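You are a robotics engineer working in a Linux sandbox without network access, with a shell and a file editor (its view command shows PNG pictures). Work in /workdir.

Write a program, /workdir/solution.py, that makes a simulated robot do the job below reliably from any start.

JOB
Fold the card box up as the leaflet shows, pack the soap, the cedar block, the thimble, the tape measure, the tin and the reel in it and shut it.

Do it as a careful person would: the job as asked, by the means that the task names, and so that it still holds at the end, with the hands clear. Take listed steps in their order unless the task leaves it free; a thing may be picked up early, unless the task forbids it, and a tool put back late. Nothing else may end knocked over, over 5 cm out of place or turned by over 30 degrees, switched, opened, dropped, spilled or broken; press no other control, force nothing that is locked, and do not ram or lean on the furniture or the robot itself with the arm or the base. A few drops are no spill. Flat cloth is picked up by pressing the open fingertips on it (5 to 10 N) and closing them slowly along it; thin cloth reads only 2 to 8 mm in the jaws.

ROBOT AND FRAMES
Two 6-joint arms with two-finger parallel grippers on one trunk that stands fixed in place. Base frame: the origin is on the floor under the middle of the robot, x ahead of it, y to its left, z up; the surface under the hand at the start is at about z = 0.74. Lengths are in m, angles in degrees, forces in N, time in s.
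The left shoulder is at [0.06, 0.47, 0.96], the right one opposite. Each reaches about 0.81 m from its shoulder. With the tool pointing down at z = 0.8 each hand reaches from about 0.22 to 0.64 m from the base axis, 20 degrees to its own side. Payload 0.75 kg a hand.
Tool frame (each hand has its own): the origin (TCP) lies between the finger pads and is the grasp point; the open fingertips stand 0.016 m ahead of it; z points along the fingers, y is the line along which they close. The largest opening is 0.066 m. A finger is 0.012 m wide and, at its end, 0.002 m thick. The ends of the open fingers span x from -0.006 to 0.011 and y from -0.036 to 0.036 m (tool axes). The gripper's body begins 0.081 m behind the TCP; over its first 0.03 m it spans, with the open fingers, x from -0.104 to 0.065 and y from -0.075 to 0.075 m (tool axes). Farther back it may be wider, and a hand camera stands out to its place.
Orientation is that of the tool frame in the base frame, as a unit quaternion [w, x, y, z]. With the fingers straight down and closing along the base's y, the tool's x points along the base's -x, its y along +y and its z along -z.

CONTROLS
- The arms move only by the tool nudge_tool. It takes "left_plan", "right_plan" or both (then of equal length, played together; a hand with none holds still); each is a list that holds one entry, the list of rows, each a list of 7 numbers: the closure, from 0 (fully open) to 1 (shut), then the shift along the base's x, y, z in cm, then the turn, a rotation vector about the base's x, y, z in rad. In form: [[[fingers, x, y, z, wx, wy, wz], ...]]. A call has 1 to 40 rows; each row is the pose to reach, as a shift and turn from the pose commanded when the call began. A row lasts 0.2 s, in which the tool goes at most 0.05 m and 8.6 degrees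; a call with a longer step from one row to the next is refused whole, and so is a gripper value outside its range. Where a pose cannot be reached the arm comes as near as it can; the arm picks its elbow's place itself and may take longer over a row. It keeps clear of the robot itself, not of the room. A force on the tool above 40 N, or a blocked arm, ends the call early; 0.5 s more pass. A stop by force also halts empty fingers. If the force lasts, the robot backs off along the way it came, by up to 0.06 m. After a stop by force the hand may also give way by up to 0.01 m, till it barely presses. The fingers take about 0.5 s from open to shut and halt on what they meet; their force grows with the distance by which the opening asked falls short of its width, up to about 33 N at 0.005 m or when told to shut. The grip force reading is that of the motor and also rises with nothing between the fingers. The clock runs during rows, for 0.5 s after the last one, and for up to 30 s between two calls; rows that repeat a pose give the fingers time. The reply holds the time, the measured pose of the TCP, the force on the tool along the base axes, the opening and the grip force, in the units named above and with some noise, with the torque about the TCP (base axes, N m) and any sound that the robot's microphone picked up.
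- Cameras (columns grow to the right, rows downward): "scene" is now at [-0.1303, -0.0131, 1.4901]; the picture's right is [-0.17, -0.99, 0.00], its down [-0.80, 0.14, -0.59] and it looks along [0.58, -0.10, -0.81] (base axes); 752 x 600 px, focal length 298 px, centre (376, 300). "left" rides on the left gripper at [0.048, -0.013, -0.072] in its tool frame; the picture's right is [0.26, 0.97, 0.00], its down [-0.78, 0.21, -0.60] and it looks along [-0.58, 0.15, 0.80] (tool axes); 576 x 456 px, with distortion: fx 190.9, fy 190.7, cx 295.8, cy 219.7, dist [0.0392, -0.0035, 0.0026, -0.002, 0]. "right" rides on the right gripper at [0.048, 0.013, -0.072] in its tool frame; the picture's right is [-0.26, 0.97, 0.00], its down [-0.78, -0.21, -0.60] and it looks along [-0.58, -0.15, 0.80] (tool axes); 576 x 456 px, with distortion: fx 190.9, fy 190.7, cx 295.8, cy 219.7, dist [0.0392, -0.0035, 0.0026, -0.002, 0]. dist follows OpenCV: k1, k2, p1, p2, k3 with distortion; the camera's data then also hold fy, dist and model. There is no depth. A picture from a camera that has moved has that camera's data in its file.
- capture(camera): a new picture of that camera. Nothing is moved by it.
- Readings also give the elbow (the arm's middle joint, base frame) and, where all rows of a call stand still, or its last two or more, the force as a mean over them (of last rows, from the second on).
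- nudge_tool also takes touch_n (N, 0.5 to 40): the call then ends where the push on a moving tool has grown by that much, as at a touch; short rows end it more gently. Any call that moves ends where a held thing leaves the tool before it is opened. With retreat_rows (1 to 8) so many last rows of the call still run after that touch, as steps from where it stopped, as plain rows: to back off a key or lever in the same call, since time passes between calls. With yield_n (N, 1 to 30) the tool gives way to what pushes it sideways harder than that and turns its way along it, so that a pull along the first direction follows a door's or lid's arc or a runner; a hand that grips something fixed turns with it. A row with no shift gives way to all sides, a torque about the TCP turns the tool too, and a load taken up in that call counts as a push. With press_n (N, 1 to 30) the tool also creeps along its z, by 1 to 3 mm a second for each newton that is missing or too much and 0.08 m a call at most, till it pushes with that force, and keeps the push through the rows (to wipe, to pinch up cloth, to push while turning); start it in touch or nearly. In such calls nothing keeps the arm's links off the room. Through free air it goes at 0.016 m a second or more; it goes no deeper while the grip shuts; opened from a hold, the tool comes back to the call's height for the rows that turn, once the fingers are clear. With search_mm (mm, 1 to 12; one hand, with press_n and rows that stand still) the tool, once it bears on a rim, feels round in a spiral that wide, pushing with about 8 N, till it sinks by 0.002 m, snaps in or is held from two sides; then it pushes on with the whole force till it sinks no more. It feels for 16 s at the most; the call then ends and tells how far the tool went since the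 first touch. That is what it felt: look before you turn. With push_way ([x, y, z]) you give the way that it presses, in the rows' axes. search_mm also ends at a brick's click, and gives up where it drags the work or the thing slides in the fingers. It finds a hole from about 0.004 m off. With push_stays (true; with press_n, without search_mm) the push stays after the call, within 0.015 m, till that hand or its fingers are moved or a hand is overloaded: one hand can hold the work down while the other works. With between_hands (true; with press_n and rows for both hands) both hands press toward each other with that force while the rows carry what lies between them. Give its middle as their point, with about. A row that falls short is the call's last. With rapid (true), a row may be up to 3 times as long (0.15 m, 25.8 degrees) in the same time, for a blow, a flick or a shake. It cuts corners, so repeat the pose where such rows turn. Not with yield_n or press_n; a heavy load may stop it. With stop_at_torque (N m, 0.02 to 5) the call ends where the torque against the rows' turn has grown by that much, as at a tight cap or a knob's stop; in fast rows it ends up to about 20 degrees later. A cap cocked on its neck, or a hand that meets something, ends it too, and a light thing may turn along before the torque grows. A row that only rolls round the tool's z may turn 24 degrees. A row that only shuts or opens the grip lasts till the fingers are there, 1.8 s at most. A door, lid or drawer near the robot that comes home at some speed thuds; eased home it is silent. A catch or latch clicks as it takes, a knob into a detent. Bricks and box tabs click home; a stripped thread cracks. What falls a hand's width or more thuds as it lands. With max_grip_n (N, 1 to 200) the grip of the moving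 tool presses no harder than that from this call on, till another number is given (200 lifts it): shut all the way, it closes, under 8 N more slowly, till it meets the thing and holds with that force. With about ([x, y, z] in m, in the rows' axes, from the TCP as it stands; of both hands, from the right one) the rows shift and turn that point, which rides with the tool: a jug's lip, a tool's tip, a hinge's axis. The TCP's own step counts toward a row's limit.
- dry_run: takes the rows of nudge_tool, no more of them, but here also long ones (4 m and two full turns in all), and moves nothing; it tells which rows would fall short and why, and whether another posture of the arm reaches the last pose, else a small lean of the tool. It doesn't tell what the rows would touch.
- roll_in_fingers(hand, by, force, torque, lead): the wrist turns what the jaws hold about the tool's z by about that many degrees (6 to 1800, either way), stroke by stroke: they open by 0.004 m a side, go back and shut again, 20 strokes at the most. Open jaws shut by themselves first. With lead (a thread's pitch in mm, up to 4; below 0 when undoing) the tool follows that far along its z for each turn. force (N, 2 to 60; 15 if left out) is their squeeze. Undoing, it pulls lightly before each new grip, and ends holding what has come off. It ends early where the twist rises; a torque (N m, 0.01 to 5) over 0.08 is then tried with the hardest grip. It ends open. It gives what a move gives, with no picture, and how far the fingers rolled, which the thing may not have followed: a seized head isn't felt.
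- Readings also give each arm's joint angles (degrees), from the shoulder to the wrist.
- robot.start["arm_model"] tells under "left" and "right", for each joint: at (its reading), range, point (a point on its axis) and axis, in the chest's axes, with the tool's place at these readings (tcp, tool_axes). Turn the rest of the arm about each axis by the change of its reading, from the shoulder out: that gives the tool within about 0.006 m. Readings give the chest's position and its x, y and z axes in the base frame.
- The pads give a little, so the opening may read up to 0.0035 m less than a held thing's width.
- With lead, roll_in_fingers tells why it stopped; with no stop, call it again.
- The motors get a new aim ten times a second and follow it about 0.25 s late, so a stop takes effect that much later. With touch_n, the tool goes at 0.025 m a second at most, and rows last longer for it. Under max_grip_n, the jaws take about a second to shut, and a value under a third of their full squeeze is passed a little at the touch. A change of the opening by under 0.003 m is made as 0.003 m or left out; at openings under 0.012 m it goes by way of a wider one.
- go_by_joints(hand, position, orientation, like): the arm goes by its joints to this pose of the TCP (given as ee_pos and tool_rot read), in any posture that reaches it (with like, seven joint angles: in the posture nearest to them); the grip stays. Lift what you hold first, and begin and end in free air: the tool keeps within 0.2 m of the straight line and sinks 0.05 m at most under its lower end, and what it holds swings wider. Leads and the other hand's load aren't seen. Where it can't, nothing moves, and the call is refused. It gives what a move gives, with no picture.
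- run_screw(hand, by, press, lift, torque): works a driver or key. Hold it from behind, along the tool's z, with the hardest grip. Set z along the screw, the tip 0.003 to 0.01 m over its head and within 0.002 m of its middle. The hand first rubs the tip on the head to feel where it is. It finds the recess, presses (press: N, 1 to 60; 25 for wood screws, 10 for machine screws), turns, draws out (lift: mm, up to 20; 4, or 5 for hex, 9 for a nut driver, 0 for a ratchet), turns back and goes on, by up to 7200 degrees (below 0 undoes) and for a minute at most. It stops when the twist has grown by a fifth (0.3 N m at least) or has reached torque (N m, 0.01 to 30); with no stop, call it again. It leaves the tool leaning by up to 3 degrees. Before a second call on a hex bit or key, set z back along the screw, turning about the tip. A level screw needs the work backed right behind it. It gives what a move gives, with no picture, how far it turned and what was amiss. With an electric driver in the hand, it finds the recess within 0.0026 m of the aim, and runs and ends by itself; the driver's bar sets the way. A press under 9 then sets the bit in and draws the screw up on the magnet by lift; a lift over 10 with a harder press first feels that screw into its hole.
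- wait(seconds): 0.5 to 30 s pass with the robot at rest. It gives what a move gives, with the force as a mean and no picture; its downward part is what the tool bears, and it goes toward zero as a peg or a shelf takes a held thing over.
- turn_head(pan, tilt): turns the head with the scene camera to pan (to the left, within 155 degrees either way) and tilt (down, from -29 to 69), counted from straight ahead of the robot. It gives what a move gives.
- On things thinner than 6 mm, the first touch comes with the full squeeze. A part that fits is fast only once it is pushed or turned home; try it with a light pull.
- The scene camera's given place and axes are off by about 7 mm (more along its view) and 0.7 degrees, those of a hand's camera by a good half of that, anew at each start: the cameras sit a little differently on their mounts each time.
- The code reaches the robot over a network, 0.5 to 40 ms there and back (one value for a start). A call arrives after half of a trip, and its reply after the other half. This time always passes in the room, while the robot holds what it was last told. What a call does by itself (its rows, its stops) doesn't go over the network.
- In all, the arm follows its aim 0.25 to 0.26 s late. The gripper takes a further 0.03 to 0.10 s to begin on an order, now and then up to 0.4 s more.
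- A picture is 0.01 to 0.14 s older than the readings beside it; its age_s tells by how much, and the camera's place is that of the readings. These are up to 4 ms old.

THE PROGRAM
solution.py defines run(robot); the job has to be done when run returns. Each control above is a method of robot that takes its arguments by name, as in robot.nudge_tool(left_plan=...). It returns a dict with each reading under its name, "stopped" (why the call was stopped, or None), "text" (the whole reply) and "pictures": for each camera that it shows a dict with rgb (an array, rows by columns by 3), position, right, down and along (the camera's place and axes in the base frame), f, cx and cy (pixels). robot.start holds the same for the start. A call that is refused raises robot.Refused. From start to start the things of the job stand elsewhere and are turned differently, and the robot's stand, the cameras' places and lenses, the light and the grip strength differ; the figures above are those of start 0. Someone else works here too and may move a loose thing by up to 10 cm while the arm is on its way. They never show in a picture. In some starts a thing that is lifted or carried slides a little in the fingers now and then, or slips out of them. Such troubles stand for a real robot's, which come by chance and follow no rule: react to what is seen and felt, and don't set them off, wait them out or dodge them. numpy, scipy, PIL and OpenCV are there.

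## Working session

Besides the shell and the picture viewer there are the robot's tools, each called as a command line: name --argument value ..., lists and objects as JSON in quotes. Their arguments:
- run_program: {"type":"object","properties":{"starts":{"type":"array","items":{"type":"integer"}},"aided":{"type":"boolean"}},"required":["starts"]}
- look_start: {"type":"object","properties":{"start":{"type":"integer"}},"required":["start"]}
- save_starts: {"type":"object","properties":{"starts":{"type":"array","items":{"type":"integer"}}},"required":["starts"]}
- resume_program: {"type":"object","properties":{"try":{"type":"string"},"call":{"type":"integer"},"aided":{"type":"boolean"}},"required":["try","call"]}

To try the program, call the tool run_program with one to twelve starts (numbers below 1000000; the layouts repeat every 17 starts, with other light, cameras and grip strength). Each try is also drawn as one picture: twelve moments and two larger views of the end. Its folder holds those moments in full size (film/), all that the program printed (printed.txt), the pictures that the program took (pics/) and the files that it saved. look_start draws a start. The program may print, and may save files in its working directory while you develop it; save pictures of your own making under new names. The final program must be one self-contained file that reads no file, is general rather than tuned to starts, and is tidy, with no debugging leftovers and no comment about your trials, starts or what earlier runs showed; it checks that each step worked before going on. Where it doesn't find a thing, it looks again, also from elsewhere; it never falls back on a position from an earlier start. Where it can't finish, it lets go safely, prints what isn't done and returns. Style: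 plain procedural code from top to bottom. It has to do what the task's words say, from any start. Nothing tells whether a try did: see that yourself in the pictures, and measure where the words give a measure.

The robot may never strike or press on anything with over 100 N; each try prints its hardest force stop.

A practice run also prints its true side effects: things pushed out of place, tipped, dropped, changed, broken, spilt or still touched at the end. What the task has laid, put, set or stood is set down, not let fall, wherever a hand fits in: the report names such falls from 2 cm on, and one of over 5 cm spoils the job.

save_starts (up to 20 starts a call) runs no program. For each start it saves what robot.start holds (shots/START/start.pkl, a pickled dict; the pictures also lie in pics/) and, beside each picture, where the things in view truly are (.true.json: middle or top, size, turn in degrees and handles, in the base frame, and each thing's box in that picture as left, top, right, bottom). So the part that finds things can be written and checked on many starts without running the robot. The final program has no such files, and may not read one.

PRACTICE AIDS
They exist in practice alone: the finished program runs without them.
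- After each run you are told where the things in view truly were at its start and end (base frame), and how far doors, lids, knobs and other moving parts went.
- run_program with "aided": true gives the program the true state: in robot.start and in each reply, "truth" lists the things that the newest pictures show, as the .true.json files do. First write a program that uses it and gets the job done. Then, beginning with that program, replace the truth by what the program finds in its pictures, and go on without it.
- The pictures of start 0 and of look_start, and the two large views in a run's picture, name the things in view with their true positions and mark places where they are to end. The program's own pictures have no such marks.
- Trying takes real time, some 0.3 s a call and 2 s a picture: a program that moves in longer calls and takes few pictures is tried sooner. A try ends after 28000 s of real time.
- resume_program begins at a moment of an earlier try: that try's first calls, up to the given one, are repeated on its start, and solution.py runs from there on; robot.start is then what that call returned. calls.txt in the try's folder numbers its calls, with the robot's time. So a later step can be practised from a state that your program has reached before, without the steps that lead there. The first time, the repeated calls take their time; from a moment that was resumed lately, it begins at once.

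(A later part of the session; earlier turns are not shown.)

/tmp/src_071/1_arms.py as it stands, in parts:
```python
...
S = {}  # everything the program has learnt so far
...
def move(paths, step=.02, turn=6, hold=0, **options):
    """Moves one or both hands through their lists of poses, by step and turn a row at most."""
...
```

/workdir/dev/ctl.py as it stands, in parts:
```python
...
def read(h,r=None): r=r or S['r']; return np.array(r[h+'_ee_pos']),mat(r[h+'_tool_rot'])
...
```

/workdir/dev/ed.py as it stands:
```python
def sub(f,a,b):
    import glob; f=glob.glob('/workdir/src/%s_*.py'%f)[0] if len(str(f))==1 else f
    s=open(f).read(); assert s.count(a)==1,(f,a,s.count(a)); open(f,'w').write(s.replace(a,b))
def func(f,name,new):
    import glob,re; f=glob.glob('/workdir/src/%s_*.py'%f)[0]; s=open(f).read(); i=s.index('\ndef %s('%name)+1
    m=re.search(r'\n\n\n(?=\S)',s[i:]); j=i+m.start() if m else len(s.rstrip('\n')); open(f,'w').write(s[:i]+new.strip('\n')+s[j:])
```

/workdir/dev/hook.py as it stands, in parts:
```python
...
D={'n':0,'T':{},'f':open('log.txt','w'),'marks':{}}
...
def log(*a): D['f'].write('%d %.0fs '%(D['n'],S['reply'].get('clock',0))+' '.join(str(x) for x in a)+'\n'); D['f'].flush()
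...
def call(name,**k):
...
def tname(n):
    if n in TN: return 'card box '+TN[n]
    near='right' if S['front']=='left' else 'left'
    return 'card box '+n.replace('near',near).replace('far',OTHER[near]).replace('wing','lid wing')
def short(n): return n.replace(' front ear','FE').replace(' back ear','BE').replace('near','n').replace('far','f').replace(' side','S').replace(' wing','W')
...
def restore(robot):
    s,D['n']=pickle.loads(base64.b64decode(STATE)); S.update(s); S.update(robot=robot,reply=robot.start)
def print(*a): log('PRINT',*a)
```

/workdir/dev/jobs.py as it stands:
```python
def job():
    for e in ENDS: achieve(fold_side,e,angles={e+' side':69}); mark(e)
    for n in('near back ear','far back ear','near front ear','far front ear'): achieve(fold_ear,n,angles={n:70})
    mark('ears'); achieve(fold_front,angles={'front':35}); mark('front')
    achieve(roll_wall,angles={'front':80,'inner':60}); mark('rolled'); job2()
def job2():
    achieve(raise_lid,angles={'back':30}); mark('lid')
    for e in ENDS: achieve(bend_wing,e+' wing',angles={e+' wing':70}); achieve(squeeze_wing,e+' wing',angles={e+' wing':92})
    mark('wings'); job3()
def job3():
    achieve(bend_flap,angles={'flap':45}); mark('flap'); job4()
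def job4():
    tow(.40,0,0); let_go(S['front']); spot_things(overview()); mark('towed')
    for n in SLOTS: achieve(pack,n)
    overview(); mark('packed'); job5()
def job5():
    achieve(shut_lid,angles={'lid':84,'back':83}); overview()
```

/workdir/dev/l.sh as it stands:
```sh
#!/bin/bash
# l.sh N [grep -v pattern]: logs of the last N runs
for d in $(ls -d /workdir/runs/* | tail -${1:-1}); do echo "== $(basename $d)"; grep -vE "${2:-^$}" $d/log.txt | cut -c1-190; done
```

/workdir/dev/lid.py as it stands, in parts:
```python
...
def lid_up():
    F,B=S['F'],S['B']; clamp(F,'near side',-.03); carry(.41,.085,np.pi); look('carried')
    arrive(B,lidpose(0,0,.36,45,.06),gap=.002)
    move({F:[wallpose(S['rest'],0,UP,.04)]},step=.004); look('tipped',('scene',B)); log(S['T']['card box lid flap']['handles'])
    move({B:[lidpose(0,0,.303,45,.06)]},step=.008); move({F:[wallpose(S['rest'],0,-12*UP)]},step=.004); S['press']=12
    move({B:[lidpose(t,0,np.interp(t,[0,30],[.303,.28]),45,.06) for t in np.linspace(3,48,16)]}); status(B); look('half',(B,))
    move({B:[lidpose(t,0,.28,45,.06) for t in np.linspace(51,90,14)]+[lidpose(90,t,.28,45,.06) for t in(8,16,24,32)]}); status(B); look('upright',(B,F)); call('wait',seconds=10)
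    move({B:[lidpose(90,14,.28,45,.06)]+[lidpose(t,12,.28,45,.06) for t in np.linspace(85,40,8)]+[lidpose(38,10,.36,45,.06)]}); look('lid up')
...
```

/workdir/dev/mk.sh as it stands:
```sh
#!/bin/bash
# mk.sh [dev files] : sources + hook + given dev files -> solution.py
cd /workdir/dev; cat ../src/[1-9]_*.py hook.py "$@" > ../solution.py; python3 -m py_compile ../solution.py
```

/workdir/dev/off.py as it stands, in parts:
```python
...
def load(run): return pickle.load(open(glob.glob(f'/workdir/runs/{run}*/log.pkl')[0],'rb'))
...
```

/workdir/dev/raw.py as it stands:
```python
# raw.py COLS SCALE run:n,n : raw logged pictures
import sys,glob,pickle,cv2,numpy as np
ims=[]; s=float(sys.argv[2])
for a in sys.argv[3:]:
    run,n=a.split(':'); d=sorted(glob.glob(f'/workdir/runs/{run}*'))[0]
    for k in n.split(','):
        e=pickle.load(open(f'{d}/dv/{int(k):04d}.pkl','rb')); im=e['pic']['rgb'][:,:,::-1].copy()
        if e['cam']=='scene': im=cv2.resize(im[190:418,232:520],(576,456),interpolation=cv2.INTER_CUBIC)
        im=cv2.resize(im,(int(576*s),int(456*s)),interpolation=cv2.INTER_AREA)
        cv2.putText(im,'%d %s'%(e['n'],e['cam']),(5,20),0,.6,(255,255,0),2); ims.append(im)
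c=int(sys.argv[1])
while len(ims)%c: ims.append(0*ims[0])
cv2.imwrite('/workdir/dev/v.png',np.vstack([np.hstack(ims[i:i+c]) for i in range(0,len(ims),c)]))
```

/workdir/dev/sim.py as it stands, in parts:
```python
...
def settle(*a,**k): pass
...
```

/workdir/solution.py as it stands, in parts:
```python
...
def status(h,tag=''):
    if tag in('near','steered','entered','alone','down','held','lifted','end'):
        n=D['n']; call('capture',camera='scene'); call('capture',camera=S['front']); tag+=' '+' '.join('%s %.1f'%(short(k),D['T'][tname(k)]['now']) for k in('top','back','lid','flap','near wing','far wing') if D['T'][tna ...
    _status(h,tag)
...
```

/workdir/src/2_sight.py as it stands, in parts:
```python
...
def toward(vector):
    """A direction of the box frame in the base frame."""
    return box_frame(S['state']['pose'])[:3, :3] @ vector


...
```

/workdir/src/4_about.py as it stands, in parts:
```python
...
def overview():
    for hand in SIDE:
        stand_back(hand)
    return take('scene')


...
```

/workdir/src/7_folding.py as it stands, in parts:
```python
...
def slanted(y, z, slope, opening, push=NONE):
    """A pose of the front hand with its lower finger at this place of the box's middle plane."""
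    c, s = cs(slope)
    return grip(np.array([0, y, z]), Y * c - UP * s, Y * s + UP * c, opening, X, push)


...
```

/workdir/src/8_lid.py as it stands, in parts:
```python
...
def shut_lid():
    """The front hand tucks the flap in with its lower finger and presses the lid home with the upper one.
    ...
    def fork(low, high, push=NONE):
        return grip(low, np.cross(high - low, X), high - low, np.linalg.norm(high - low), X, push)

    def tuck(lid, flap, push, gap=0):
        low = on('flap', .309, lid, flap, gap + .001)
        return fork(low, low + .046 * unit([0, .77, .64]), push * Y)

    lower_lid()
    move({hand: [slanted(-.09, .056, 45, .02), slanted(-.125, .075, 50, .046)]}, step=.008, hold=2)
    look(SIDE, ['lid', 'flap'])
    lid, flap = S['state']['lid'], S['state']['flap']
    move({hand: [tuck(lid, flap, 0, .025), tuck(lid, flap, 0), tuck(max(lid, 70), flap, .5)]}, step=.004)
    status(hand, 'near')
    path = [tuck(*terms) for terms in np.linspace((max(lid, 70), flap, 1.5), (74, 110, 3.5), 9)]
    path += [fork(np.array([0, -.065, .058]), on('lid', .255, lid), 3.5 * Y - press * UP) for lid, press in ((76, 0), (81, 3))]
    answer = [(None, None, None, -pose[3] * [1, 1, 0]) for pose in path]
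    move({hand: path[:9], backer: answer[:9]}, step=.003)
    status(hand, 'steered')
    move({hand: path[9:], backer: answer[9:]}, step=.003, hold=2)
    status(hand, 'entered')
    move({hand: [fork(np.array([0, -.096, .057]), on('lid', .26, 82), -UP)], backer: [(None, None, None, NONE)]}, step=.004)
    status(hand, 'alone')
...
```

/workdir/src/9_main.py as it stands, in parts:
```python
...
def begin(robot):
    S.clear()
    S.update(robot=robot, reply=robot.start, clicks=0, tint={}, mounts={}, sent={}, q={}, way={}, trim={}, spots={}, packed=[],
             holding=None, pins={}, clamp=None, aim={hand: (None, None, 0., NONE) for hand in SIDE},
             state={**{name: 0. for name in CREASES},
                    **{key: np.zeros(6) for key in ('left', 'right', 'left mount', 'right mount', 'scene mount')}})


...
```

```bash
cd /workdir && for r in 063 064 065 066; do echo == $r; cat runs/${r}_*/log.txt | cut -c1-200 | tail -22; done; echo == 077; grep -n "MARK packed" runs/077_*/log.txt; awk '/MARK packed/{p=1} p' runs/077_*/log.txt | cut -c1-170 | head -40
```

```text
== 063
636  l tip [ -1.  -65.8  64.9] err [-1.   0.2  1.9] F [ 2.6 -1.9  0.8] w 0.0
638 steered | front 90; top 82; inner 97; back 90; lid 72; flap 106; nS 90; nW 98; nFE 90?; nBE 87?; fS 89; fW 97; fFE 90?; fBE 85? | 0.4071 0.0229 169.5 0.741 0
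639  r tip [ -0.6 -21.3  78.2] err [-0.6  0.2  0.5] F [3.4 4.8 3.2] w 0.04
639  l tip [ -0.4 -64.5  64.9] err [-0.4  1.6  1.9] F [ 2.4 -2.6  0.3] w 0.0
641 in | front 90; top 82; inner 97; back 90; lid 76; flap 107; nS 90; nW 98; nFE 90?; nBE 87?; fS 89; fW 97; fFE 90?; fBE 85? | 0.4081 0.0199 169.4 0.741 0
642  r tip [  0.7 -22.9  74.3] err [ 0.7 -0.4  0.3] F [1.9 4.6 1.9] w 0.04
642  l tip [  1.2 -67.1  64.9] err [-0.5  1.7  1.9] F [ 1.9 -2.   0.1] w 0.0
644 in | front 90; top 82; inner 97; back 90; lid 78; flap 102; nS 90; nW 98; nFE 90?; nBE 87?; fS 89; fW 97; fFE 90?; fBE 85? | 0.4083 0.0176 169.6 0.741 0
MARK in 645
646  r tip [  0.8 -25.7  70.7] err [ 0.8 -2.1  2.3] F [1.4 3.1 2. ] w 0.04
648 press | front 90; top 82; inner 97; back 90; lid 80; flap 96; nS 90; nW 98; nFE 90?; nBE 87?; fS 89?; fW 97; fFE 90?; fBE 85? | 0.4083 0.0176 169.7 0.741 0
649  r tip [  0.3 -26.3  59.2] err [ 0.3 -1.4  2.3] F [1.8 3.6 1.3] w 0.04
651 press | front 90; top 82; inner 97; back 90; lid 86; flap 93; nS 90; nW 98; nFE 90?; nBE 87?; fS 89; fW 97; fFE 90?; fBE 85? | 0.4082 0.0174 169.6 0.741 0
652  r tip [  0.3 -23.3  48.8] err [ 0.3  1.9 -4.3] F [0.9 2.9 2. ] w 0.04
654 press | front 90; top 82; inner 97; back 90; lid 92; flap 90; nS 90; nW 98; nFE 90?; nBE 87?; fS 89?; fW 97; fFE 90?; fBE 85? | 0.4081 0.0150 169.6 0.741 0
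655  r tip [  1.7 -23.   48.5] err [ 1.7  2.1 -4.6] F [-2.1 -5.9  4.9] w 0.04
657 press | front 90; top 82; inner 97; back 90; lid 93; flap 89; nS 90; nW 98; nFE 90?; nBE 87?; fS 89?; fW 97; fFE 90?; fBE 85? | 0.4063 0.0130 169.7 0.741 0
658  r tip [  1.2 -22.5  48.4] err [ 1.2  2.6 -4.7] F [-2.5 -4.9  8.5] w 0.04
660 press | front 90; top 82; inner 97; back 89; lid 94; flap 87; nS 90; nW 98; nFE 90?; nBE 87?; fS 89?; fW 97; fFE 90?; fBE 85? | 0.4054 0.0112 169.8 0.741 0
MARK pressed 660
665 shut | front 90; top 82; inner 97; back 82; lid 63; flap 90; nS 90; nW 98; nFE 90?; nBE 87?; fS 90; fW 97; fFE 90?; fBE 85? | 0.4050 0.0130 170.0 0.741 0
670 end | front 90; top 82; inner 97; back 81; lid 62; flap 90; nS 90; nW 98; nFE 90?; nBE 87?; fS 90; fW 97; fFE 90?; fBE 85? | 0.4051 0.0132 170.1 0.741 0
== 064
663  | front 90; top 82; inner 97; back 89; lid 94; flap 87; nS 90; nW 98; nFE 90?; nBE 87?; fS 90; fW 97; fFE 90?; fBE 85? | 0.4054 0.0111 169.8 0.741 0
664  r tip [  0.8 -22.9  48. ] err [ 1.4  4.2 -5.1] F [-3.2 -8.7 13.5] w 0.04
666 hard | front 90; top 82; inner 97; back 88; lid 95; flap 86; nS 90; nW 98; nFE 90?; nBE 87?; fS 90?; fW 97; fFE 90?; fBE 85? | 0.4049 0.0110 169.9 0.741 0
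667  r tip [  0.4 -23.   48. ] err [ 1.5  4.4 -5.1] F [-3.3 -9.1 16.7] w 0.04
669 hard | front 90; top 82; inner 97; back 88; lid 95; flap 86; nS 90; nW 97; nFE 90?; nBE 87?; fS 90?; fW 97; fFE 90?; fBE 85? | 0.4049 0.0110 169.9 0.741 0
673 light | front 90; top 82; inner 97; back 88; lid 94; flap 86; nS 90; nW 97; nFE 90?; nBE 87?; fS 90?; fW 96; fFE 90?; fBE 85? | 0.4043 0.0100 169.8 0.741 0
689 held | front 90; top 82; inner 97; back 87; lid 90; flap 89; nS 90; nW 97; nFE 90?; nBE 87?; fS 90; fW 96; fFE 90?; fBE 85? | 0.4042 0.0100 169.8 0.741 0
692 up | front 90; top 82; inner 97; back 87; lid 90; flap 89; nS 90; nW 97; nFE 90?; nBE 87?; fS 90; fW 96; fFE 90?; fBE 85? | 0.4042 0.0100 169.8 0.741 0
697 free | front 90; top 82; inner 97; back 87; lid 90; flap 89; nS 90; nW 97; nFE 90?; nBE 87?; fS 90; fW 96; fFE 90?; fBE 85? | 0.4043 0.0101 169.8 0.741 0
701 free | front 90; top 82; inner 97; back 87; lid 90; flap 89; nS 90?; nW 97; nFE 90?; nBE 87?; fS 90; fW 96; fFE 90?; fBE 85? | 0.4043 0.0101 169.8 0.741 0
== 065
666 hard | front 90; top 82; inner 97; back 88; lid 95; flap 86; nS 90; nW 98; nFE 90?; nBE 87?; fS 89?; fW 97; fFE 90?; fBE 85? | 0.4049 0.0104 170.0 0.741 0
669 held 0 | front 90; top 82; inner 97; back 88; lid 94; flap 86; nS 90; nW 97; nFE 90?; nBE 87?; fS 89?; fW 97; fFE 90?; fBE 85? | 0.4049 0.0105 170.0 0.741 0
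670  r tip [ -0.9 -26.2  70.4] err [ 0.2  1.6 -0.7] F [ 0.5 -0.8 -0.4] w 0.04
672 up | front 90; top 82; inner 97; back 87; lid 84; flap 92; nS 90; nW 97; nFE 90?; nBE 87?; fS 90; fW 97; fFE 90?; fBE 85? | 0.4050 0.0108 170.0 0.741 0
676 held 1 | front 90; top 82; inner 97; back -272; lid 94; flap 90; nS 90; nW 97; nFE 90?; nBE 87?; fS 90; fW 96; fFE 90?; fBE 85? | 0.4033 0.0081 169.9 0.741 0
677  r tip [ -2.9 -28.9  69.3] err [-0.8  1.5 -1.7] F [ 0.6  1.2 -1.9] w 0.04
679 up | front 90; top 82; inner 97; back 87; lid 85; flap 91; nS 90; nW 97; nFE 90?; nBE 87?; fS 90; fW 96; fFE 90?; fBE 85? | 0.4031 0.0078 169.9 0.741 0
683 held 1 | front 90; top 82; inner 97; back -272; lid 94; flap 90; nS 90; nW 97; nFE 90?; nBE 87?; fS 90; fW 96; fFE 90?; fBE 85? | 0.4019 0.0051 169.9 0.741 0
684  r tip [ -3.8 -32.3  68.3] err [-0.7  1.3 -2.8] F [-0.3  1.5 -2.1] w 0.04
686 up | front 90; top 82; inner 97; back 87; lid 85; flap 91; nS 90; nW 97; nFE 90?; nBE 87?; fS 90; fW 96; fFE 90?; fBE 85? | 0.4019 0.0052 170.0 0.741 0
691 held 2 | front 90; top 82; inner 97; back -272; lid 94; flap 89; nS 90; nW 97; nFE 90?; nBE 87?; fS 90; fW 96; fFE 90?; fBE 85? | 0.4010 0.0041 170.0 0.741 0
692  r tip [ -3.9 -32.6  68.1] err [-0.1  2.2 -3. ] F [ 0.5 -0.3 -1.8] w 0.04
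694 up | front 90; top 82; inner 97; back 87; lid 86; flap 91; nS 90; nW 97; nFE 90?; nBE 87?; fS 90; fW 96; fFE 90?; fBE 85? | 0.3999 0.0030 169.9 0.741 0
699 held 2 | front 90; top 82; inner 97; back -272; lid 94; flap 89; nS 90; nW 97; nFE 90?; nBE 87?; fS 90; fW 96; fFE 90?; fBE 85? | 0.3979 0.0004 169.9 0.741 0
700  r tip [ -6.6 -37.3  67.5] err [-0.4  1.7 -3.6] F [-1.1  0.6 -2.2] w 0.04
702 up | front 90; top 82; inner 97; back 87; lid 86; flap 91; nS 90; nW 97; nFE 90?; nBE 87?; fS 90; fW 96; fFE 90?; fBE 85? | 0.3980 0.0001 169.9 0.741 0
709 held 4 | front 90; top 82; inner 97; back -272; lid 94; flap 88; nS 90; nW 97; nFE 90?; nBE 87?; fS 90; fW 96; fFE 90?; fBE 85? | 0.3959 -0.0029 169.9 0.741 0
710  r tip [ -7.7 -41.7  68.8] err [-0.1  0.8 -2.3] F [ 0.2  0.2 -0.8] w 0.04
712 up | front 90; top 82; inner 97; back 87; lid 86; flap 91; nS 90; nW 97; nFE 90?; nBE 87?; fS 90; fW 96; fFE 90?; fBE 85? | 0.3960 -0.0039 169.9 0.741 0
719 held 4 | front 90; top 82; inner 97; back -271; lid 94; flap 88; nS 90; nW 97; nFE 90?; nBE 87?; fS 90; fW 96; fFE 90?; fBE 85? | 0.3942 -0.0063 169.5 0.741 0
720  r tip [ -8.5 -45.   66.6] err [-0.1  1.3 -4.5] F [ 1.5  0.4 -1.5] w 0.04
722 up | front 90; top 82; inner 97; back 87; lid 87; flap 91; nS 90; nW 97?; nFE 90?; nBE 87?; fS 90; fW 96; fFE 90?; fBE 85? | 0.3931 -0.0071 169.8 0.742 0
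== 066
663  | front 90; top 82; inner 97; back 89; lid 94; flap 87; nS 90; nW 98; nFE 90?; nBE 87?; fS 89?; fW 97; fFE 90?; fBE 85? | 0.4054 0.0111 169.8 0.741 0
667 up15 6 0 | front 90; top 82; inner 97; back 87; lid 87; flap 91; nS 90; nW 98; nFE 90?; nBE 87?; fS 90; fW 97; fFE 90?; fBE 85? | 0.4040 0.0100 169.8 0.741 0
669  r tip [ -1.8 -28.5  85.3] err [ 0.  -0.1  0.3] F [ 0.2 -0.2 -1.6] w 0.04
671 up32 | front 90; top 82; inner 97; back 86; lid 78; flap 90; nS 90; nW 98; nFE 90?; nBE 87?; fS 90; fW 97; fFE 90?; fBE 85? | 0.4041 0.0101 169.9 0.741 0
STOP 672 stopped in row 9 (right hand): the force on the tool passed its limit at 44 N (the readings are from after the stop); the commanded pose is now the measured one
   ! 672 stopped in row 9 (right hand): the force on the tool passed its limit at 44 N (the readings are from after the stop); the commanded pose is now the measured one
675 up15 30 0 | front 89; top 94; inner 85; back 88; lid 77; flap 92; nS 90; nW 98; nFE 90?; nBE 87?; fS 90; fW 97; fFE 90?; fBE 85? | 0.4061 0.0135 169.5 0.741 0
677  r tip [ -3.3 -29.9  99.4] err [-3.1 -5.3 14.3] F [ 0.6  0.7 -0.5] w 0.04
679 up32 | front 89; top 94; inner 85; back 85; lid 72; flap 90; nS 90; nW 98; nFE 90?; nBE 87?; fS 90; fW 97; fFE 90?; fBE 85? | 0.4067 0.0152 169.1 0.741 0
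684 up15 6 1 | front 89; top 94; inner 85; back 86; lid 79; flap 90; nS 90; nW 97; nFE 90?; nBE 87?; fS 90; fW 96; fFE 90?; fBE 85? | 0.4062 0.0149 168.9 0.741 0
686  r tip [ -2.8 -27.7  98.9] err [-2.8 -4.5 13.8] F [ 1.1 -0.3 -1.6] w 0.04
688 up32 | front 89; top 94; inner 85; back 85; lid 72; flap 90; nS 90; nW 97; nFE 90?; nBE 87?; fS 90; fW 96; fFE 90?; fBE 85? | 0.4063 0.0153 168.9 0.741 0
694 up15 6 2 | front 89; top 94; inner 85; back 86; lid 78; flap 90; nS 90; nW 97; nFE 90?; nBE 87?; fS 90; fW 96; fFE 90?; fBE 85? | 0.4078 0.0178 168.4 0.741 0
696  r tip [ -2.  -23.9  99.7] err [-3.  -3.8 14.6] F [ 0.4  0.8 -2.1] w 0.04
698 up32 | front 89; top 94; inner 85; back 85; lid 72; flap 90; nS 90; nW 97; nFE 90?; nBE 87?; fS 90; fW 96; fFE 90?; fBE 85? | 0.4076 0.0182 168.5 0.741 0
706 up15 6 4 | front 89; top 94; inner 85; back 86; lid 79; flap 90; nS 90; nW 97; nFE 90?; nBE 87?; fS 90; fW 96; fFE 90?; fBE 85? | 0.4073 0.0173 168.4 0.741 0
708  r tip [ -3.2 -26.1 100.3] err [-3.9 -5.4 15.2] F [-0.7 -0.  -1.9] w 0.04
710 up32 | front 89; top 94; inner 85; back 85; lid 71; flap 90; nS 90; nW 97; nFE 90?; nBE 87?; fS 90; fW 96; fFE 90?; fBE 85? | 0.4077 0.0182 168.2 0.741 0
722 up15 6 8 | front 89; top 94; inner 85; back 86; lid 80; flap 89; nS 90; nW 97; nFE 90?; nBE 87?; fS 90; fW 96; fFE 90?; fBE 85? | 0.4093 0.0210 168.1 0.741 0
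724  r tip [ -1.9 -21.8  98.3] err [-4.  -5.2 13.2] F [-1.2  0.8 -1.1] w 0.04
726 up32 | front 89; top 94; inner 85; back 86; lid 80; flap 89; nS 90; nW 97; nFE 90?; nBE 87?; fS 90; fW 96; fFE 90?; fBE 85? | 0.4093 0.0210 168.1 0.741 0
== 077
41:736 1206s MARK packed
736 1206s MARK packed
736 1206s    chose shut_lid 45
740 1212s look l 1.00 0.400 0.002 -0.4 err -6 -3 -0.4 | fBE 92(86)
742 1217s    chose shut_lid ((20, 40, 70), 1)
742 1217s    chose shut_lid ((20, 40, 70), 1)
746 1220s look r 0.99 0.404 0.001 -0.8 err -3 -3 -0.8 | fBE 92(86)
754 1234s look lr 0.98 0.402 0.001 -0.9 err -5 -1 0.1 | lid 60(58)
755 1236s    landed r tip [  1.3 -20.   84.4] err [ 1.3 -0.1  1.1] F [2. 3. 1.] w 0.0398 f 0.0
757 1241s    steered r tip [  1.5 -22.6  74.6] err [ 1.5 -0.1  0.6] F [2. 2. 2.] w 0.0398 f 0.1
759 1244s    down r tip [  1.2 -25.2  58. ] err [ 1.2 -0.3  1. ] F [4. 4. 1.] w 0.04 f 0.7
776 1733s    held r tip [  1.2 -24.   46.8] err [ 2.7  1.6 -8.2] F [-0. -0.  3.] w 0.0398 f 0.1
780 1737s look l 0.85 0.402 0.001 -0.8 err -5 -2 0.2 | back 33? lid 80(56)
780 1737s    chose shut_lid 45
785 1743s look l 0.83 0.402 0.000 -0.4 err -5 -3 0.6 | lid 80(56)
791 1749s    chose shut_lid ((20, 40, 70), 1)
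791 1749s    chose shut_lid ((20, 40, 70), 1)
795 1752s look r 0.77 0.406 -0.002 -0.7 err -2 -3 0.3 | lid 80(56)
803 1765s look lr 0.93 0.418 0.007 -0.8 err -5 -13 -0.8 | top 80(94) inner 99(86) lid 46(58) nW 98(109) fW 95(109)
804 1768s    landed r tip [ -3.1 -24.6  94.2] err [-3.1 -4.7 11. ] F [1. 1. 4.] w 0.04 f 0.8
806 1772s    steered r tip [ -2.9 -26.7  86.2] err [-2.9 -4.3 12.2] F [2. 2. 7.] w 0.0398 f 0.1
808 1775s    down r tip [ -1.6 -28.9  64.7] err [-1.6 -3.9  7.8] F [3. 2. 4.] w 0.0398 f 0.2
825 2265s    held r tip [ 13.5 -15.2  58.4] err [2.1 0.3 3.3] F [-0. -0.  4.] w 0.0398 f 0.1
829 2269s look l 0.78 0.413 0.016 -2.0 err -3 -4 -0.0 | top 80(93) inner 99(86) back 34? lid 80(57) fW 95(104)
829 2269s    chose shut_lid 45
834 2274s look l 0.79 0.411 0.017 -2.1 err -5 -3 -0.1 | top 80(93) inner 99(86) lid 80(57) fW 95(104)
838 2279s    chose shut_lid ((20, 40, 70), 1)
838 2279s    chose shut_lid ((20, 40, 70), 1)
842 2282s look r 0.76 0.415 0.015 -2.1 err -1 -5 -0.1 | top 80(93) inner 99(86) lid 80(57)
851 2295s look lr 0.87 0.417 0.014 -3.0 err -5 -6 -1.0 | top 80(94) inner 99(85) back 89(78) lid 59(70) nW 98(144) fW 95(144)
852 2297s    landed r tip [  1.4 -22.   86.8] err [ 1.4 -2.1  3.5] F [2. 3. 3.] w 0.0398 f 0.1
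854 2302s    steered r tip [  1.4 -24.4  77. ] err [ 1.4 -1.9  3. ] F [2. 3. 3.] w 0.0398 f 0.1
856 2306s    down r tip [  1.3 -28.4  63.5] err [ 1.3 -3.4  6.6] F [3. 3. 6.] w 0.04 f 0.1
873 2795s    held r tip [  3.3 -31.4  59.9] err [ 1.1 -4.8  4.9] F [-1. -1. 10.] w 0.0398 f 0.2
877 2799s look l 0.81 0.416 0.015 -1.9 err -4 -2 0.1 | top 80(94) inner 99(85) back 37? lid 76(57) fW 95(104)
877 2799s    chose shut_lid 45
882 2804s look l 0.80 0.415 0.014 -2.0 err -5 -3 0.0 | top 80(94) inner 99(85) lid 76(57) fW 95(104)
885 2809s    chose shut_lid ((20, 40, 70), 1)
885 2809s    chose shut_lid ((20, 40, 70), 1)
889 2812s look r 0.79 0.419 0.013 -1.9 err -1 -4 0.1 | top 80(94) inner 99(85) lid 76(57)
901 2827s look lr 0.86 0.420 0.012 -2.8 err -5 -5 -0.8 | top 80(94) inner 99(85) back 89(79) lid 59(69) nW 98(144) fW 95(144)
```

```bash
cd /workdir && ls -d runs/06[0-9]* runs/07*; ls runs/064_*; tail -48 runs/064_*/calls.txt | cut -c1-200; ls dev/e?.py -la; grep -n "light\|'hard'" dev/*.py | cut -c1-260
```

```text
runs/060_start7
runs/061_start7
runs/062_start7
runs/063_start7
runs/064_start7
runs/065_start7
runs/066_start7
runs/067_start7
runs/068_start7
runs/069_start0
runs/069_start1
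runs/069_start13
runs/069_start6
runs/069_start9
runs/070_start1
runs/070_start13
runs/071_start1
runs/071_start13
runs/072_start0
runs/072_start1
runs/073_start0
runs/074_start0
runs/075_start0
runs/076_start0
runs/077_start0
runs/078_start0
runs/079_start0
calls.txt
film
film.png
log.pkl
log.txt
pics
printed.txt
solution.py
654 794.0 s capture
655 795.3 s nudge_tool
656 795.4 s capture
657 795.4 s capture
658 796.7 s nudge_tool
659 796.7 s capture
660 796.7 s capture
661 796.7 s capture
662 796.7 s capture
663 796.7 s capture
664 798.5 s nudge_tool
665 798.5 s capture
666 798.5 s capture
667 800.0 s nudge_tool
668 800.0 s capture
669 800.0 s capture
670 802.0 s nudge_tool
671 802.8 s nudge_tool
672 802.8 s capture
673 802.8 s capture
674 833.3 s wait
675 863.8 s wait
676 894.3 s wait
677 924.8 s wait
678 955.3 s wait
679 985.8 s wait
680 1016.3 s wait
681 1046.8 s wait
682 1077.3 s wait
683 1107.8 s wait
684 1138.3 s wait
685 1168.8 s wait
686 1199.3 s wait
687 1229.8 s wait
688 1229.8 s capture
689 1229.8 s capture
690 1230.8 s nudge_tool
691 1230.8 s capture
692 1230.8 s capture
693 1232.4 s nudge_tool
694 1234.7 s nudge_tool
695 1234.7 s capture
696 1234.7 s capture
697 1234.8 s capture
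698 1265.3 s wait
699 1265.3 s capture
700 1265.3 s capture
701 1265.3 s capture
-rw-r--r-- 1 agent agent 1064 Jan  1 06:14 dev/e1.py
-rw-r--r-- 1 agent agent 1002 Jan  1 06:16 dev/e2.py
-rw-r--r-- 1 agent agent 1238 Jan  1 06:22 dev/e3.py
-rw-r--r-- 1 agent agent 1444 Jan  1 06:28 dev/e4.py
-rw-r--r-- 1 agent agent 1204 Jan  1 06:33 dev/e5.py
-rw-r--r-- 1 agent agent 1061 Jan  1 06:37 dev/e6.py
-rw-r--r-- 1 agent agent 1363 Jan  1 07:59 dev/e7.py
-rw-r--r-- 1 agent agent 1571 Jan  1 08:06 dev/e8.py
-rw-r--r-- 1 agent agent 2582 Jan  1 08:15 dev/e9.py
-rw-r--r-- 1 agent agent  458 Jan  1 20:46 dev/ed.py
```

```bash
cd /workdir && tail -22 runs/064_start7/solution.py | cut -c1-260; echo; tail -16 runs/065_start7/solution.py | cut -c1-260; echo; tail -16 runs/066_start7/solution.py | cut -c1-260; echo; cat runs/067_start7/log.txt | cut -c1-200| tail; cat runs/068_start7/log.txt | cut -c1-200| tail;  sed -n '/def shut_lid/,$p' runs/077_start0/solution.py | head -48
```

```text
    move({B:[pose(86,78,.11,f=2)]},step=.004); status(B); look('landed',(B,F)); mark('landed')
    move({F:[finger(-.08,.063),finger(-.066,.063)[:3]+(V(0,1.5,0),)]},step=.003); status(F); look('steered',(B,F))
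    for l in(81,83):
        move({B:[pose(86,l,.11,f=2)]},step=.003); status(B); status(F); look('in',(B,F))
    move({F:[finger(-.11,.066)]},step=.01)
    mark('in')
    for l,d in((86,0),(92,0),(94,4),(94,9),(94,15)):
        move({B:[pose(86,l,.11,0,1,d)]},step=.004,hold=2); status(B); look('press',(B,F))
        if np.linalg.norm(here(B)[0]-S['aim'][B][0])>.02: raise ValueError('jam')
    mark('pressed'); call('wait',seconds=10); leave(B,.08); look('shut'); leave(F); call('wait',seconds=10); look('end')
def run(robot):
    begin(robot); restore(); F,B=S['F'],S['B']
    try:
        look(); p=S['aim'][B][0].copy()
        for f in(25,30):
            go(B,f=-f*UP,hold=3); status(B); look('hard',(B,F))
        go(B,f=-4*UP); go(B,p+.005*UP); look('light',(B,F))
        for i in range(14): call('wait',seconds=30)
        look('held',(B,F)); go(B,p+.03*UP,f=NONE); look('up',(B,F)); go(B,p+.1*UP+V(0,.05,0)); go(B,p+.16*UP+V(0,.2,0)); look('free'); call('wait',seconds=30); look('free')
    except Exception as e:
        import traceback; log('ERR',traceback.format_exc()[-400:])
    end()

    for l,d in((86,0),(92,0),(94,4),(94,9),(94,15)):
        move({B:[pose(86,l,.11,0,1,d)]},step=.004,hold=2); status(B); look('press',(B,F))
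        if np.linalg.norm(here(B)[0]-S['aim'][B][0])>.02: raise ValueError('jam')
    mark('pressed'); call('wait',seconds=10); leave(B,.08); look('shut'); leave(F); call('wait',seconds=10); look('end')
def run(robot):
    begin(robot); restore(); F,B=S['F'],S['B']
    try:
        look(); p=S['aim'][B][0].copy()
        go(B,f=-30*UP,hold=3); look('hard',(B,F))
        for T in(0,1,1,2,2,4,4):
            go(B,p,f=-6*UP)
            for i in range(T): call('wait',seconds=30)
            look('held %d'%T,(B,F)); go(B,p+.018*UP,f=NONE); status(B); look('up',(B,F))
    except Exception as e:
        import traceback; log('ERR',traceback.format_exc()[-400:])
    end()

    mark('in')
    for l,d in((86,0),(92,0),(94,4),(94,9),(94,15)):
        move({B:[pose(86,l,.11,0,1,d)]},step=.004,hold=2); status(B); look('press',(B,F))
        if np.linalg.norm(here(B)[0]-S['aim'][B][0])>.02: raise ValueError('jam')
    mark('pressed'); call('wait',seconds=10); leave(B,.08); look('shut'); leave(F); call('wait',seconds=10); look('end')
def run(robot):
    begin(robot); restore(); F,B=S['F'],S['B']
    try:
        look(); p=S['aim'][B][0].copy()
        for f,T in((6,0),(30,0),(6,1),(6,2),(6,4),(6,8)):
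            go(B,p,f=-f*UP,hold=3,step=.004)
            for i in range(T): call('wait',seconds=30)
            go(B,p+.015*UP,f=NONE,step=.003); look('up15 %d %d'%(f,T),(B,'scene')); go(B,p+.032*UP,step=.003); call('wait',seconds=2); status(B); look('up32',(B,'scene'))
    except Exception as e:
        import traceback; log('ERR',traceback.format_exc()[-400:])
    end()

368 peak | front 90; top 80; inner 99; back 56; lid 17; nS 91; nW 118; nFE 90?; nBE 88; fS 89?; fBE 85? | 0.3977 0.0273 164.0 0.741 0
369 held | front 90; top 80; inner 99; back 56; lid 17; nS 91; nW 118; nFE 90?; nBE 88; fS 89?; fBE 85? | 0.3977 0.0273 164.0 0.741 0
ERR ^^^^^^^^^^^^^^^^^^
  File "solution.py", line 105, in move
    q=wanted(h,cur[h][0]+t*(nxt[h][0]-cur[h][0]),rot(t*w)@cur[h][1],S['q'][h])
  File "solution.py", line 62, in wanted
    if q is None: raise ValueError(f'out of reach {h} {p} {R[:,2]}')
                  ^^^^^^^^^^^^^^^^^^^^^^^^^^^^^^^^^^^^^^^^^^^^^^^^^^
ValueError: out of reach right [ 0.303  -0.0225  0.906 ] [-0.3768 -0.3522 -0.8567]

415 free 210 | front 90; top 80; inner 99; back 43; lid 13; nS 91; nW 60; nBE 87; fS 89; fBE 85? | 0.4001 0.0298 164.6 0.742 0
418 peak | front 90; top 80; inner 99; back 43; lid 13; nS 91; nW 60; nBE 87; fS 89; fBE 85? | 0.4001 0.0298 164.6 0.742 0
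422 held | front 90; top 80; inner 99; back 43; lid 13; nS 91; nW 60; nBE 87; fS 89; fBE 85? | 0.4001 0.0299 164.7 0.742 0
424 free 300 | front 90; top 80; inner 99; back 43; lid 13; nS 91; nW 60; nBE 87; fS 89; fBE 85? | 0.4001 0.0300 164.7 0.742 0
427 peak | front 90; top 80; inner 99; back 43; lid 13; nS 91; nW 60; nBE 87; fS 89; fBE 85? | 0.4001 0.0300 164.7 0.742 0
432 held | front 90; top 80; inner 99; back 43; lid 13; nS 90; nW 60; nBE 87; fS 89; fBE 85? | 0.4008 0.0303 164.7 0.742 0
434 free 420 | front 90; top 80; inner 99; back 43; lid 13; nS 90; nW 60; nBE 87; fS 89; fBE 85? | 0.4008 0.0303 164.7 0.742 0
437 peak | front 90; top 80; inner 99; back 43; lid 13; nS 90; nW 60; nBE 87; fS 89; fBE 85? | 0.4008 0.0303 164.7 0.742 0
444 held | front 90; top 80; inner 99; back 43; lid 13; nS 90; nW 60; nBE 87; fS 89; fBE 85? | 0.4011 0.0307 164.6 0.742 0
446 free 600 | front 90; top 80; inner 99; back 43; lid 13; nS 90; nW 60; nBE 87; fS 89; fBE 85? | 0.4011 0.0307 164.6 0.742 0
def shut_lid():
    """The lid hand brings the lid over while the front hand first braces the box and then steers the flap in.
    The lid is held down till the creases have set."""
    hand, helper = S['lid'], S['front']

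    def finger(y, z, slope, opening, push=NONE):
        c, s = cs(slope)
        return grip(np.array([0, y, z]), Y * c - UP * s, -Y * s - UP * c, opening, X, push)

    def braces(slope):
        return [finger(-.088, .056, slope, .01), finger(-.076, .056, slope, .01), finger(-.076, .0495, slope, .01),
                finger(-.076, .0495, slope, .01, -16 * UP)]

    def pose(option, back, lid, reach, push, down=0, gap=0):
        axes, origin = panel('lid', {'back': back, 'lid': lid})
        c, s = cs(np.interp(back + lid, [37, 110, 180], option[0]))
        return grip(axes @ [0, .1297 + reach, -.002 - gap] + origin, -Y * c - UP * s, X, .04, (UP * c - Y * s) * option[1],
                    axes[:, 2] * push - down * UP, 0)

    def poses(option):
        back, lid = S['state']['back'], S['state']['lid']
        start = pose(option, back, lid, .135, 0, gap=.015)
        return ([(start[0] + toward(.08 * Y) * (back + lid < 100), *start[1:]), start]
                + [pose(option, a, min(lid + 8, 66), .135, 1) for a in np.linspace(back, 84, 7)]
                + [pose(option, 84, a, np.interp(a, [30, 85], [.135, .105]), 1.5) for a in np.linspace(min(lid + 12, 66), 68, 15)]
                + [pose(option, 86, 93, .11, 1, 6)])

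    move({helper: approach(helper, (45, 52, 38), braces, 0, .07)[1:]}, step=.004)
    option = choose(hand, [(slopes, side) for slopes in ((20, 40, 70), (25, 50, 70), (15, 30, 60), (35, 55, 70)) for side in (1, -1)], poses, .1)[0]
    path = approach(hand, [option], poses, 0, .1)
    move({hand: path[:9]})
    move({hand: path[9:-1]}, step=.008)
    S['state'].update(back=89, lid=58)
    go(helper, push=NONE)
    move({helper: [finger(-.1, .064, 40, 0)]}, step=.006, hold=2)
    look(SIDE, ['lid'])
    move({hand: [pose(option, 86, 78, .11, 2)]}, step=.004)
    status(hand, 'landed')
    move({helper: [finger(-.08, .063, 40, 0), finger(-.066, .063, 40, 0, 1.5 * Y)]}, step=.003)
    move({hand: [pose(option, 86, 83, .11, 2)]}, step=.003, hold=2)
    status(hand, 'steered')
    move({helper: [finger(-.11, .066, 40, 0)]}, step=.01)
    move({hand: [pose(option, 86, 92, .11, 1)]}, step=.004, hold=2)
    status(hand, 'down')
    if here(hand)[0][2] > S['aim'][hand][0][2] + .012:
        raise RuntimeError('the lid has caught on the walls')
    move({hand: path[-1:]}, step=.004)
    S['state'].update(back=89, lid=92)
```

```bash
cd /workdir && python3 - <<'E'
exec(open('dev/ed.py').read())
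sub(8,"slanted(-.125, .075, 50, .046)]}","slanted(-.135, .075, 50, .046)]}")
sub(8,"""    move({hand: [tuck(lid, flap, 0, .025), tuck(lid, flap, 0), tuck(max(lid, 70), flap, .5)]}, step=.004)
""","""    over = tuck(lid, flap, 0, .02)
    move({hand: [(over[0] - toward(.065 * Y), *over[1:]), over]}, step=.01)
    settle(hand)
    status(hand, 'over')
    move({hand: [tuck(lid, flap, 0), tuck(max(lid, 68), flap + 4, .5)]}, step=.004)
""")
sub(8,"np.linspace((max(lid, 70), flap, 1.5), (74, 110, 3.5), 9)","np.linspace((max(lid, 68), flap + 8, 1.5), (74, 110, 3.5), 9)")
s=open('dev/e.py').read().replace("('near',","('over','near',");open('dev/e.py','w').write(s)
import pickle,glob
for f in sorted(glob.glob('runs/079_start0/dv/*.pkl'))[:16]:
    e=pickle.load(open(f,'rb')); print(e['n'],e['cam'],[(t['name'][9:],t['now']) for t in e['truth'] if t['name'] in('card box lid flap','card box lid','card box back wall')])
E
cat dev/rs.py; cp dev/st.py dev/st_wings.py; python3 dev/rs.py 079 towed
cat > dev/e.py <<'E'
_status=status
def status(h,tag=''):
    if tag in('over','near','steered','entered','alone','down','held','lifted','end'):
        n=D['n']; call('capture',camera='scene'); call('capture',camera=S['front']); tag+=' '+' '.join('%s %.1f'%(short(k),D['T'][tname(k)]['now']) for k in('top','back','lid','flap','near wing','far wing') if D['T'][tname(k)]['n']>n)+' box %.4f %.4f'%tuple(D['T']['card box']['centre'][:2])
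    _status(h,tag)
def run(robot):
    begin(robot); restore(robot)
    try:
        overview(); shut_lid()
        for i in range(2): call('wait',seconds=20); status(S['lid'],'end')
    except Exception: log(traceback.format_exc()[-300:])
E
sed -i "s/if D\['T'\]\[tname(k)\]\['n'\]>n/if D['T'].get(tname(k),{'n':0})['n']>n/" dev/e.py
dev/mk.sh st.py jobs.py e.py
```

```text
559 scene [('lid flap', -14.0), ('lid', 12.8), ('back wall', 43.5)]
560 right [('lid flap', -14.0), ('lid', 12.8), ('back wall', 43.5)]
575 scene []
576 left [('lid', 11.5)]
579 scene [('back wall', 21.4)]
580 left [('back wall', 21.4)]
585 scene [('back wall', 21.4)]
586 left [('back wall', 21.4)]
592 scene [('lid flap', 60.3), ('lid', 11.5)]
595 scene []
596 left [('back wall', 21.4)]
601 scene [('lid flap', 60.3)]
602 right [('lid flap', 60.3)]
608 scene [('back wall', 90.5), ('lid flap', 50.1), ('lid', 57.8)]
609 left [('lid flap', 50.1), ('lid', 57.8)]
610 right [('back wall', 90.5), ('lid flap', 50.1), ('lid', 57.8)]
import sys,glob,pickle,base64
run=glob.glob(f'/workdir/runs/{sys.argv[1]}*')[0]; M=pickle.load(open(run+'/marks.pkl','rb')); b=M[sys.argv[2]]
open('/workdir/dev/st.py','w').write('STATE=%r\n'%base64.b64encode(b)); print(run.split('/')[-1],pickle.loads(b)[1],list(M))
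079_start0 592 ['towed']
```

```bash
cd /workdir && python3 - <<'E'
exec(open('dev/ed.py').read())
sub(8,"move({hand: [slanted(-.09, .056, 45, .02), slanted(-.135, .075, 50, .046)]}, step=.008, hold=2)","status(hand, 'lowered')\n    move({hand: [slanted(-.097, .05, 45, .01), slanted(-.14, .07, 48, .01)]}, step=.008)")
sub(8,"toward(.065 * Y)","toward(.075 * Y)")
s=open('dev/e.py').read().replace("('over',","('lowered','over',");open('dev/e.py','w').write(s)
E
dev/mk.sh st.py jobs.py e.py; sed -n '/^def slanted/,/^def seat_tabs/p' src/7_folding.py | head -20
```

```text
def slanted(y, z, slope, opening, push=NONE):
    """A pose of the front hand with its lower finger at this place of the box's middle plane."""
    c, s = cs(slope)
    return grip(np.array([0, y, z]), Y * c - UP * s, Y * s + UP * c, opening, X, push)


def fold_front():
    """The lid hand tips the card up, so that the front hand can take the front wall by its faces and raise it."""
    hand, holder = S['front'], S['lid']

    def raised(angle):
        slope, (c, s) = np.interp(angle, [0, 40, 92], [45, 55, 92]), cs(angle)
        return slanted(-.0815 - .048 * c - .01 * cs(slope)[0], .0015 + .048 * s + .01 * cs(slope)[1], slope, 0, 5 * (s * Y + c * UP))

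    if not S['clamp']:
        slide([max(.415, S['edge'] + .11), .02, 0])
    clamp(holder)
    rest = S['state']['near side']
    approach(hand, [45], lambda slope: [slanted(-.23, .003, slope, .06), raised(40), raised(92)], .002)
    move({holder: [wall_pose(rest, UP, .025)]}, step=.004)
```

resume_program --try "079_start0" --call 592 --aided true

```text
start 0: the program ran to its end; ended at 1096 s after 62 calls; force stops 0; side effects: none; picture: runs/080_start0/film.png
truly, at the start (base frame, m): card box middle [0.425, 0.047, 0.741], turned 144.0 degrees; soap middle [0.531, 0.334, 0.75], turned 32.0 degrees; card box inside top [0.424, 0.046, 0.743], turned 144.0 degrees; cedar block middle [0.473, -0.372, 0.749], turned -135.0 degrees; thimble middle [0.721, -0.424, 0.751], turned 57.0 degrees; tape measure middle [0.518, -0.258, 0.748], turned 41.0 degrees; tin middle [0.446, 0.262, 0.749], turned 106.0 degrees; reel middle [0.571, 0.256, 0.752], turned 67.0 degrees; drum head middle [0.368, -0.855, 0.749], turned -90.0 degrees; card box right side middle [0.328, 0.118, 0.741], turned to 0.0 degrees (shut 90.0, open 0.0); drum shell middle [0.565, -0.82, 0.802], turned -90.0 degrees; card box right front ear middle [0.392, 0.205, 0.741], turned to -0.0 degrees (shut 90.0, open 0.0); card box right back ear middle [0.266, 0.034, 0.741], turned to 0.0 degrees (shut 90.0, open 0.0); card box front wall middle [0.488, 0.132, 0.741], turned to -0.0 degrees (shut 90.0, open 0.0); card box wall top middle [0.504, 0.154, 0.741], turned to -0.0 degrees (shut 90.0, open 0.0); card box inner wall middle [0.52, 0.176, 0.741], turned to -0.0 degrees (shut 90.0, open 0.0)
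truly, at the end (base frame, m): card box middle [0.403, 0.007, 0.742], turned 179.0 degrees; soap middle [0.531, 0.405, 0.75], turned -180.0 degrees; cedar block middle [0.473, -0.372, 0.749], turned -135.0 degrees; thimble middle [0.721, -0.424, 0.751], turned 57.0 degrees; tape measure middle [0.569, -0.397, 0.748], turned 41.0 degrees; tin middle [0.367, 0.404, 0.749], turned 106.0 degrees; reel middle [0.445, 0.405, 0.752], turned 102.0 degrees; card box wall top middle [0.405, 0.085, 0.79], turned to 79.5 degrees (shut 90.0, open 0.0); card box front wall middle [0.405, 0.089, 0.766], turned to 89.5 degrees (shut 90.0, open 0.0); card box inner wall middle [0.404, 0.081, 0.767], turned to 99.5 degrees (shut 90.0, open 0.0); card box lid middle [0.403, 0.0, 0.787], turned to 94.3 degrees (shut 90.0, open 0.0); card box left side middle [0.5, 0.005, 0.766], turned to 89.5 degrees (shut 90.0, open 0.0); card box right lid wing middle [0.313, 0.004, 0.769], turned to 97.3 degrees (shut 90.0, open 0.0); card box right side middle [0.307, 0.008, 0.766], turned to 89.8 degrees (shut 90.0, open 0.0); card box back wall middle [0.402, -0.076, 0.766], turned to 87.5 degrees (shut 90.0, open 0.0); leaflet middle [0.744, -0.001, 0.873], turned -83.0 degrees
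truly, parts that move: card box right side turns from 90 (shut) to 0 (open) degrees: 0 at the start, 0 to 90.5 on the way, 89.8 at the end; card box right front ear turns from 90 (shut) to 0 (open) degrees: -0 at the start, -0 to 90 on the way, 89.6 at the end; card box right back ear turns from 90 (shut) to 0 (open) degrees: 0 at the start, 0 to 90 on the way, 90 at the end; card box front wall turns from 90 (shut) to 0 (open) degrees: -0 at the start, -0 to 90.5 on the way, 89.5 at the end; card box wall top turns from 90 (shut) to 0 (open) degrees: -0 at the start, -0 to 79.5 on the way, 79.5 at the end; card box inner wall turns from 90 (shut) to 0 (open) degrees: -0 at the start, -0 to 99.7 on the way, 99.5 at the end; card box lid flap turns from 90 (shut) to 0 (open) degrees: -14 at the start, -14 to 102.9 on the way, 85.4 at the end; card box back wall turns from 90 (shut) to 0 (open) degrees: 43.5 at the start, 21.3 to 90.5 on the way, 87.5 at the end
```

```bash
cd /workdir && dev/l.sh 1
```

```text
== 080_start0
593 980s    chose lower_lid 45
597 984s look l 0.97 0.399 0.003 -1.2 err -6 -3 -0.2 | 
599 988s    chose lower_lid (20, 1)
603 991s look r 0.95 0.403 -0.003 -1.9 err -3 -6 -0.9 | 
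609 1002s    lowered top 79.5 back 90.5 lid 58.8 flap 60.2 box 0.4060 0.0030 l tip [  1.7 -83.4  48. ] err [-2.4  1.7  1.9] F [ 1. -1.  3.] w 0.0096 f 0.7
613 1005s look lr 0.94 0.403 0.001 -1.9 err -3 -2 -0.9 | lid 64(59) flap 51(60)
616 1010s    over top 79.5 back 90.5 lid 59.4 flap 60.2 nW 97.7 fW 95.8 box 0.4060 0.0030 l tip [ -0.3 -69.7 143.8] err [-0.3 -0.2  0.1] F [ 2. -1.  0.] w 0.0455 f 0.2
619 1012s    near top 79.5 back 90.5 lid 62.0 flap 65.3 nW 97.7 box 0.4060 0.0030 l tip [ -0.1 -63.  114.9] err [-0.1  1.5  2.4] F [-0. -1.  2.] w 0.0455 f 0.2
622 1016s    steered top 79.5 back 84.6 lid 71.2 flap 94.0 nW 97.7 box 0.4070 0.0010 l tip [ -3.1 -46.4  88.2] err [-3.1  1.1  5.4] F [ 3. -5.  3.] w 0.0463 f 3.1
623 1019s    ! stopped in row 9 (left hand): the held thing left the tool; the commanded pose is now the measured one
628 1021s    entered top 79.5 back 86.5 lid 83.7 flap 98.6 nW 97.5 box 0.4060 0.0010 l tip [ -0.6 -53.1  65.1] err [-0.6 -0.2 -0.4] F [ 1. -5.  2.] w 0.0268 f 4.0
631 1022s    alone top 79.5 back 86.5 lid 83.5 flap 91.5 nW 97.5 box 0.4050 0.0040 l tip [  0.1 -71.2  65.8] err [ 0.1 -0.2  1.5] F [ 2. -2.  1.] w 0.0523 f 0.0
635 1040s    held top 79.5 back 87.5 lid 94.3 flap 85.5 box 0.4050 0.0040 l tip [  1.7 -75.9  36.3] err [ 1.7 -1.9 -3.1] F [ 1. -0.  4.] w 0.0525 f 0.6
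639 1044s    down top 79.5 back 87.5 lid 94.3 flap 85.4 box 0.4050 0.0040 l tip [  1.6 -75.8  36.2] err [ 1.6 -1.9 -3.2] F [1. 0. 4.] w 0.0523 f 0.6
642 1046s    lifted top 79.5 back 87.5 lid 94.3 flap 85.4 box 0.4050 0.0040 l tip [  0.3 -79.6  62.4] err [ 0.3 -0.6 -2.1] F [-2.  1. -2.] w 0.0523 f 0.1
648 1053s look l 1.00 0.398 0.004 -1.2 err -5 -3 -0.2 | back 87(88) lid 94(94) flap 88(85)
651 1076s    end top 79.5 back 87.5 lid 94.3 flap 85.4 nW 97.3 box 0.4030 0.0070 r tip [ 56.2 504.6 319.8] err [-0.7 -0.2 -0.2] F [-1.  0. -0.] w 0.0655 f 0.1
654 1096s    end top 79.5 back 87.5 lid 94.3 flap 85.4 nW 97.3 box 0.4030 0.0070 r tip [ 56.6 504.9 320.1] err [-0.3  0.1  0.1] F [-0. -1.  0.] w 0.0655 f 0.0
```

```bash
cd /workdir && python3 dev/raw.py 3 0.9 080:621,622,627,634,647,648
```

```text
(no output)
```

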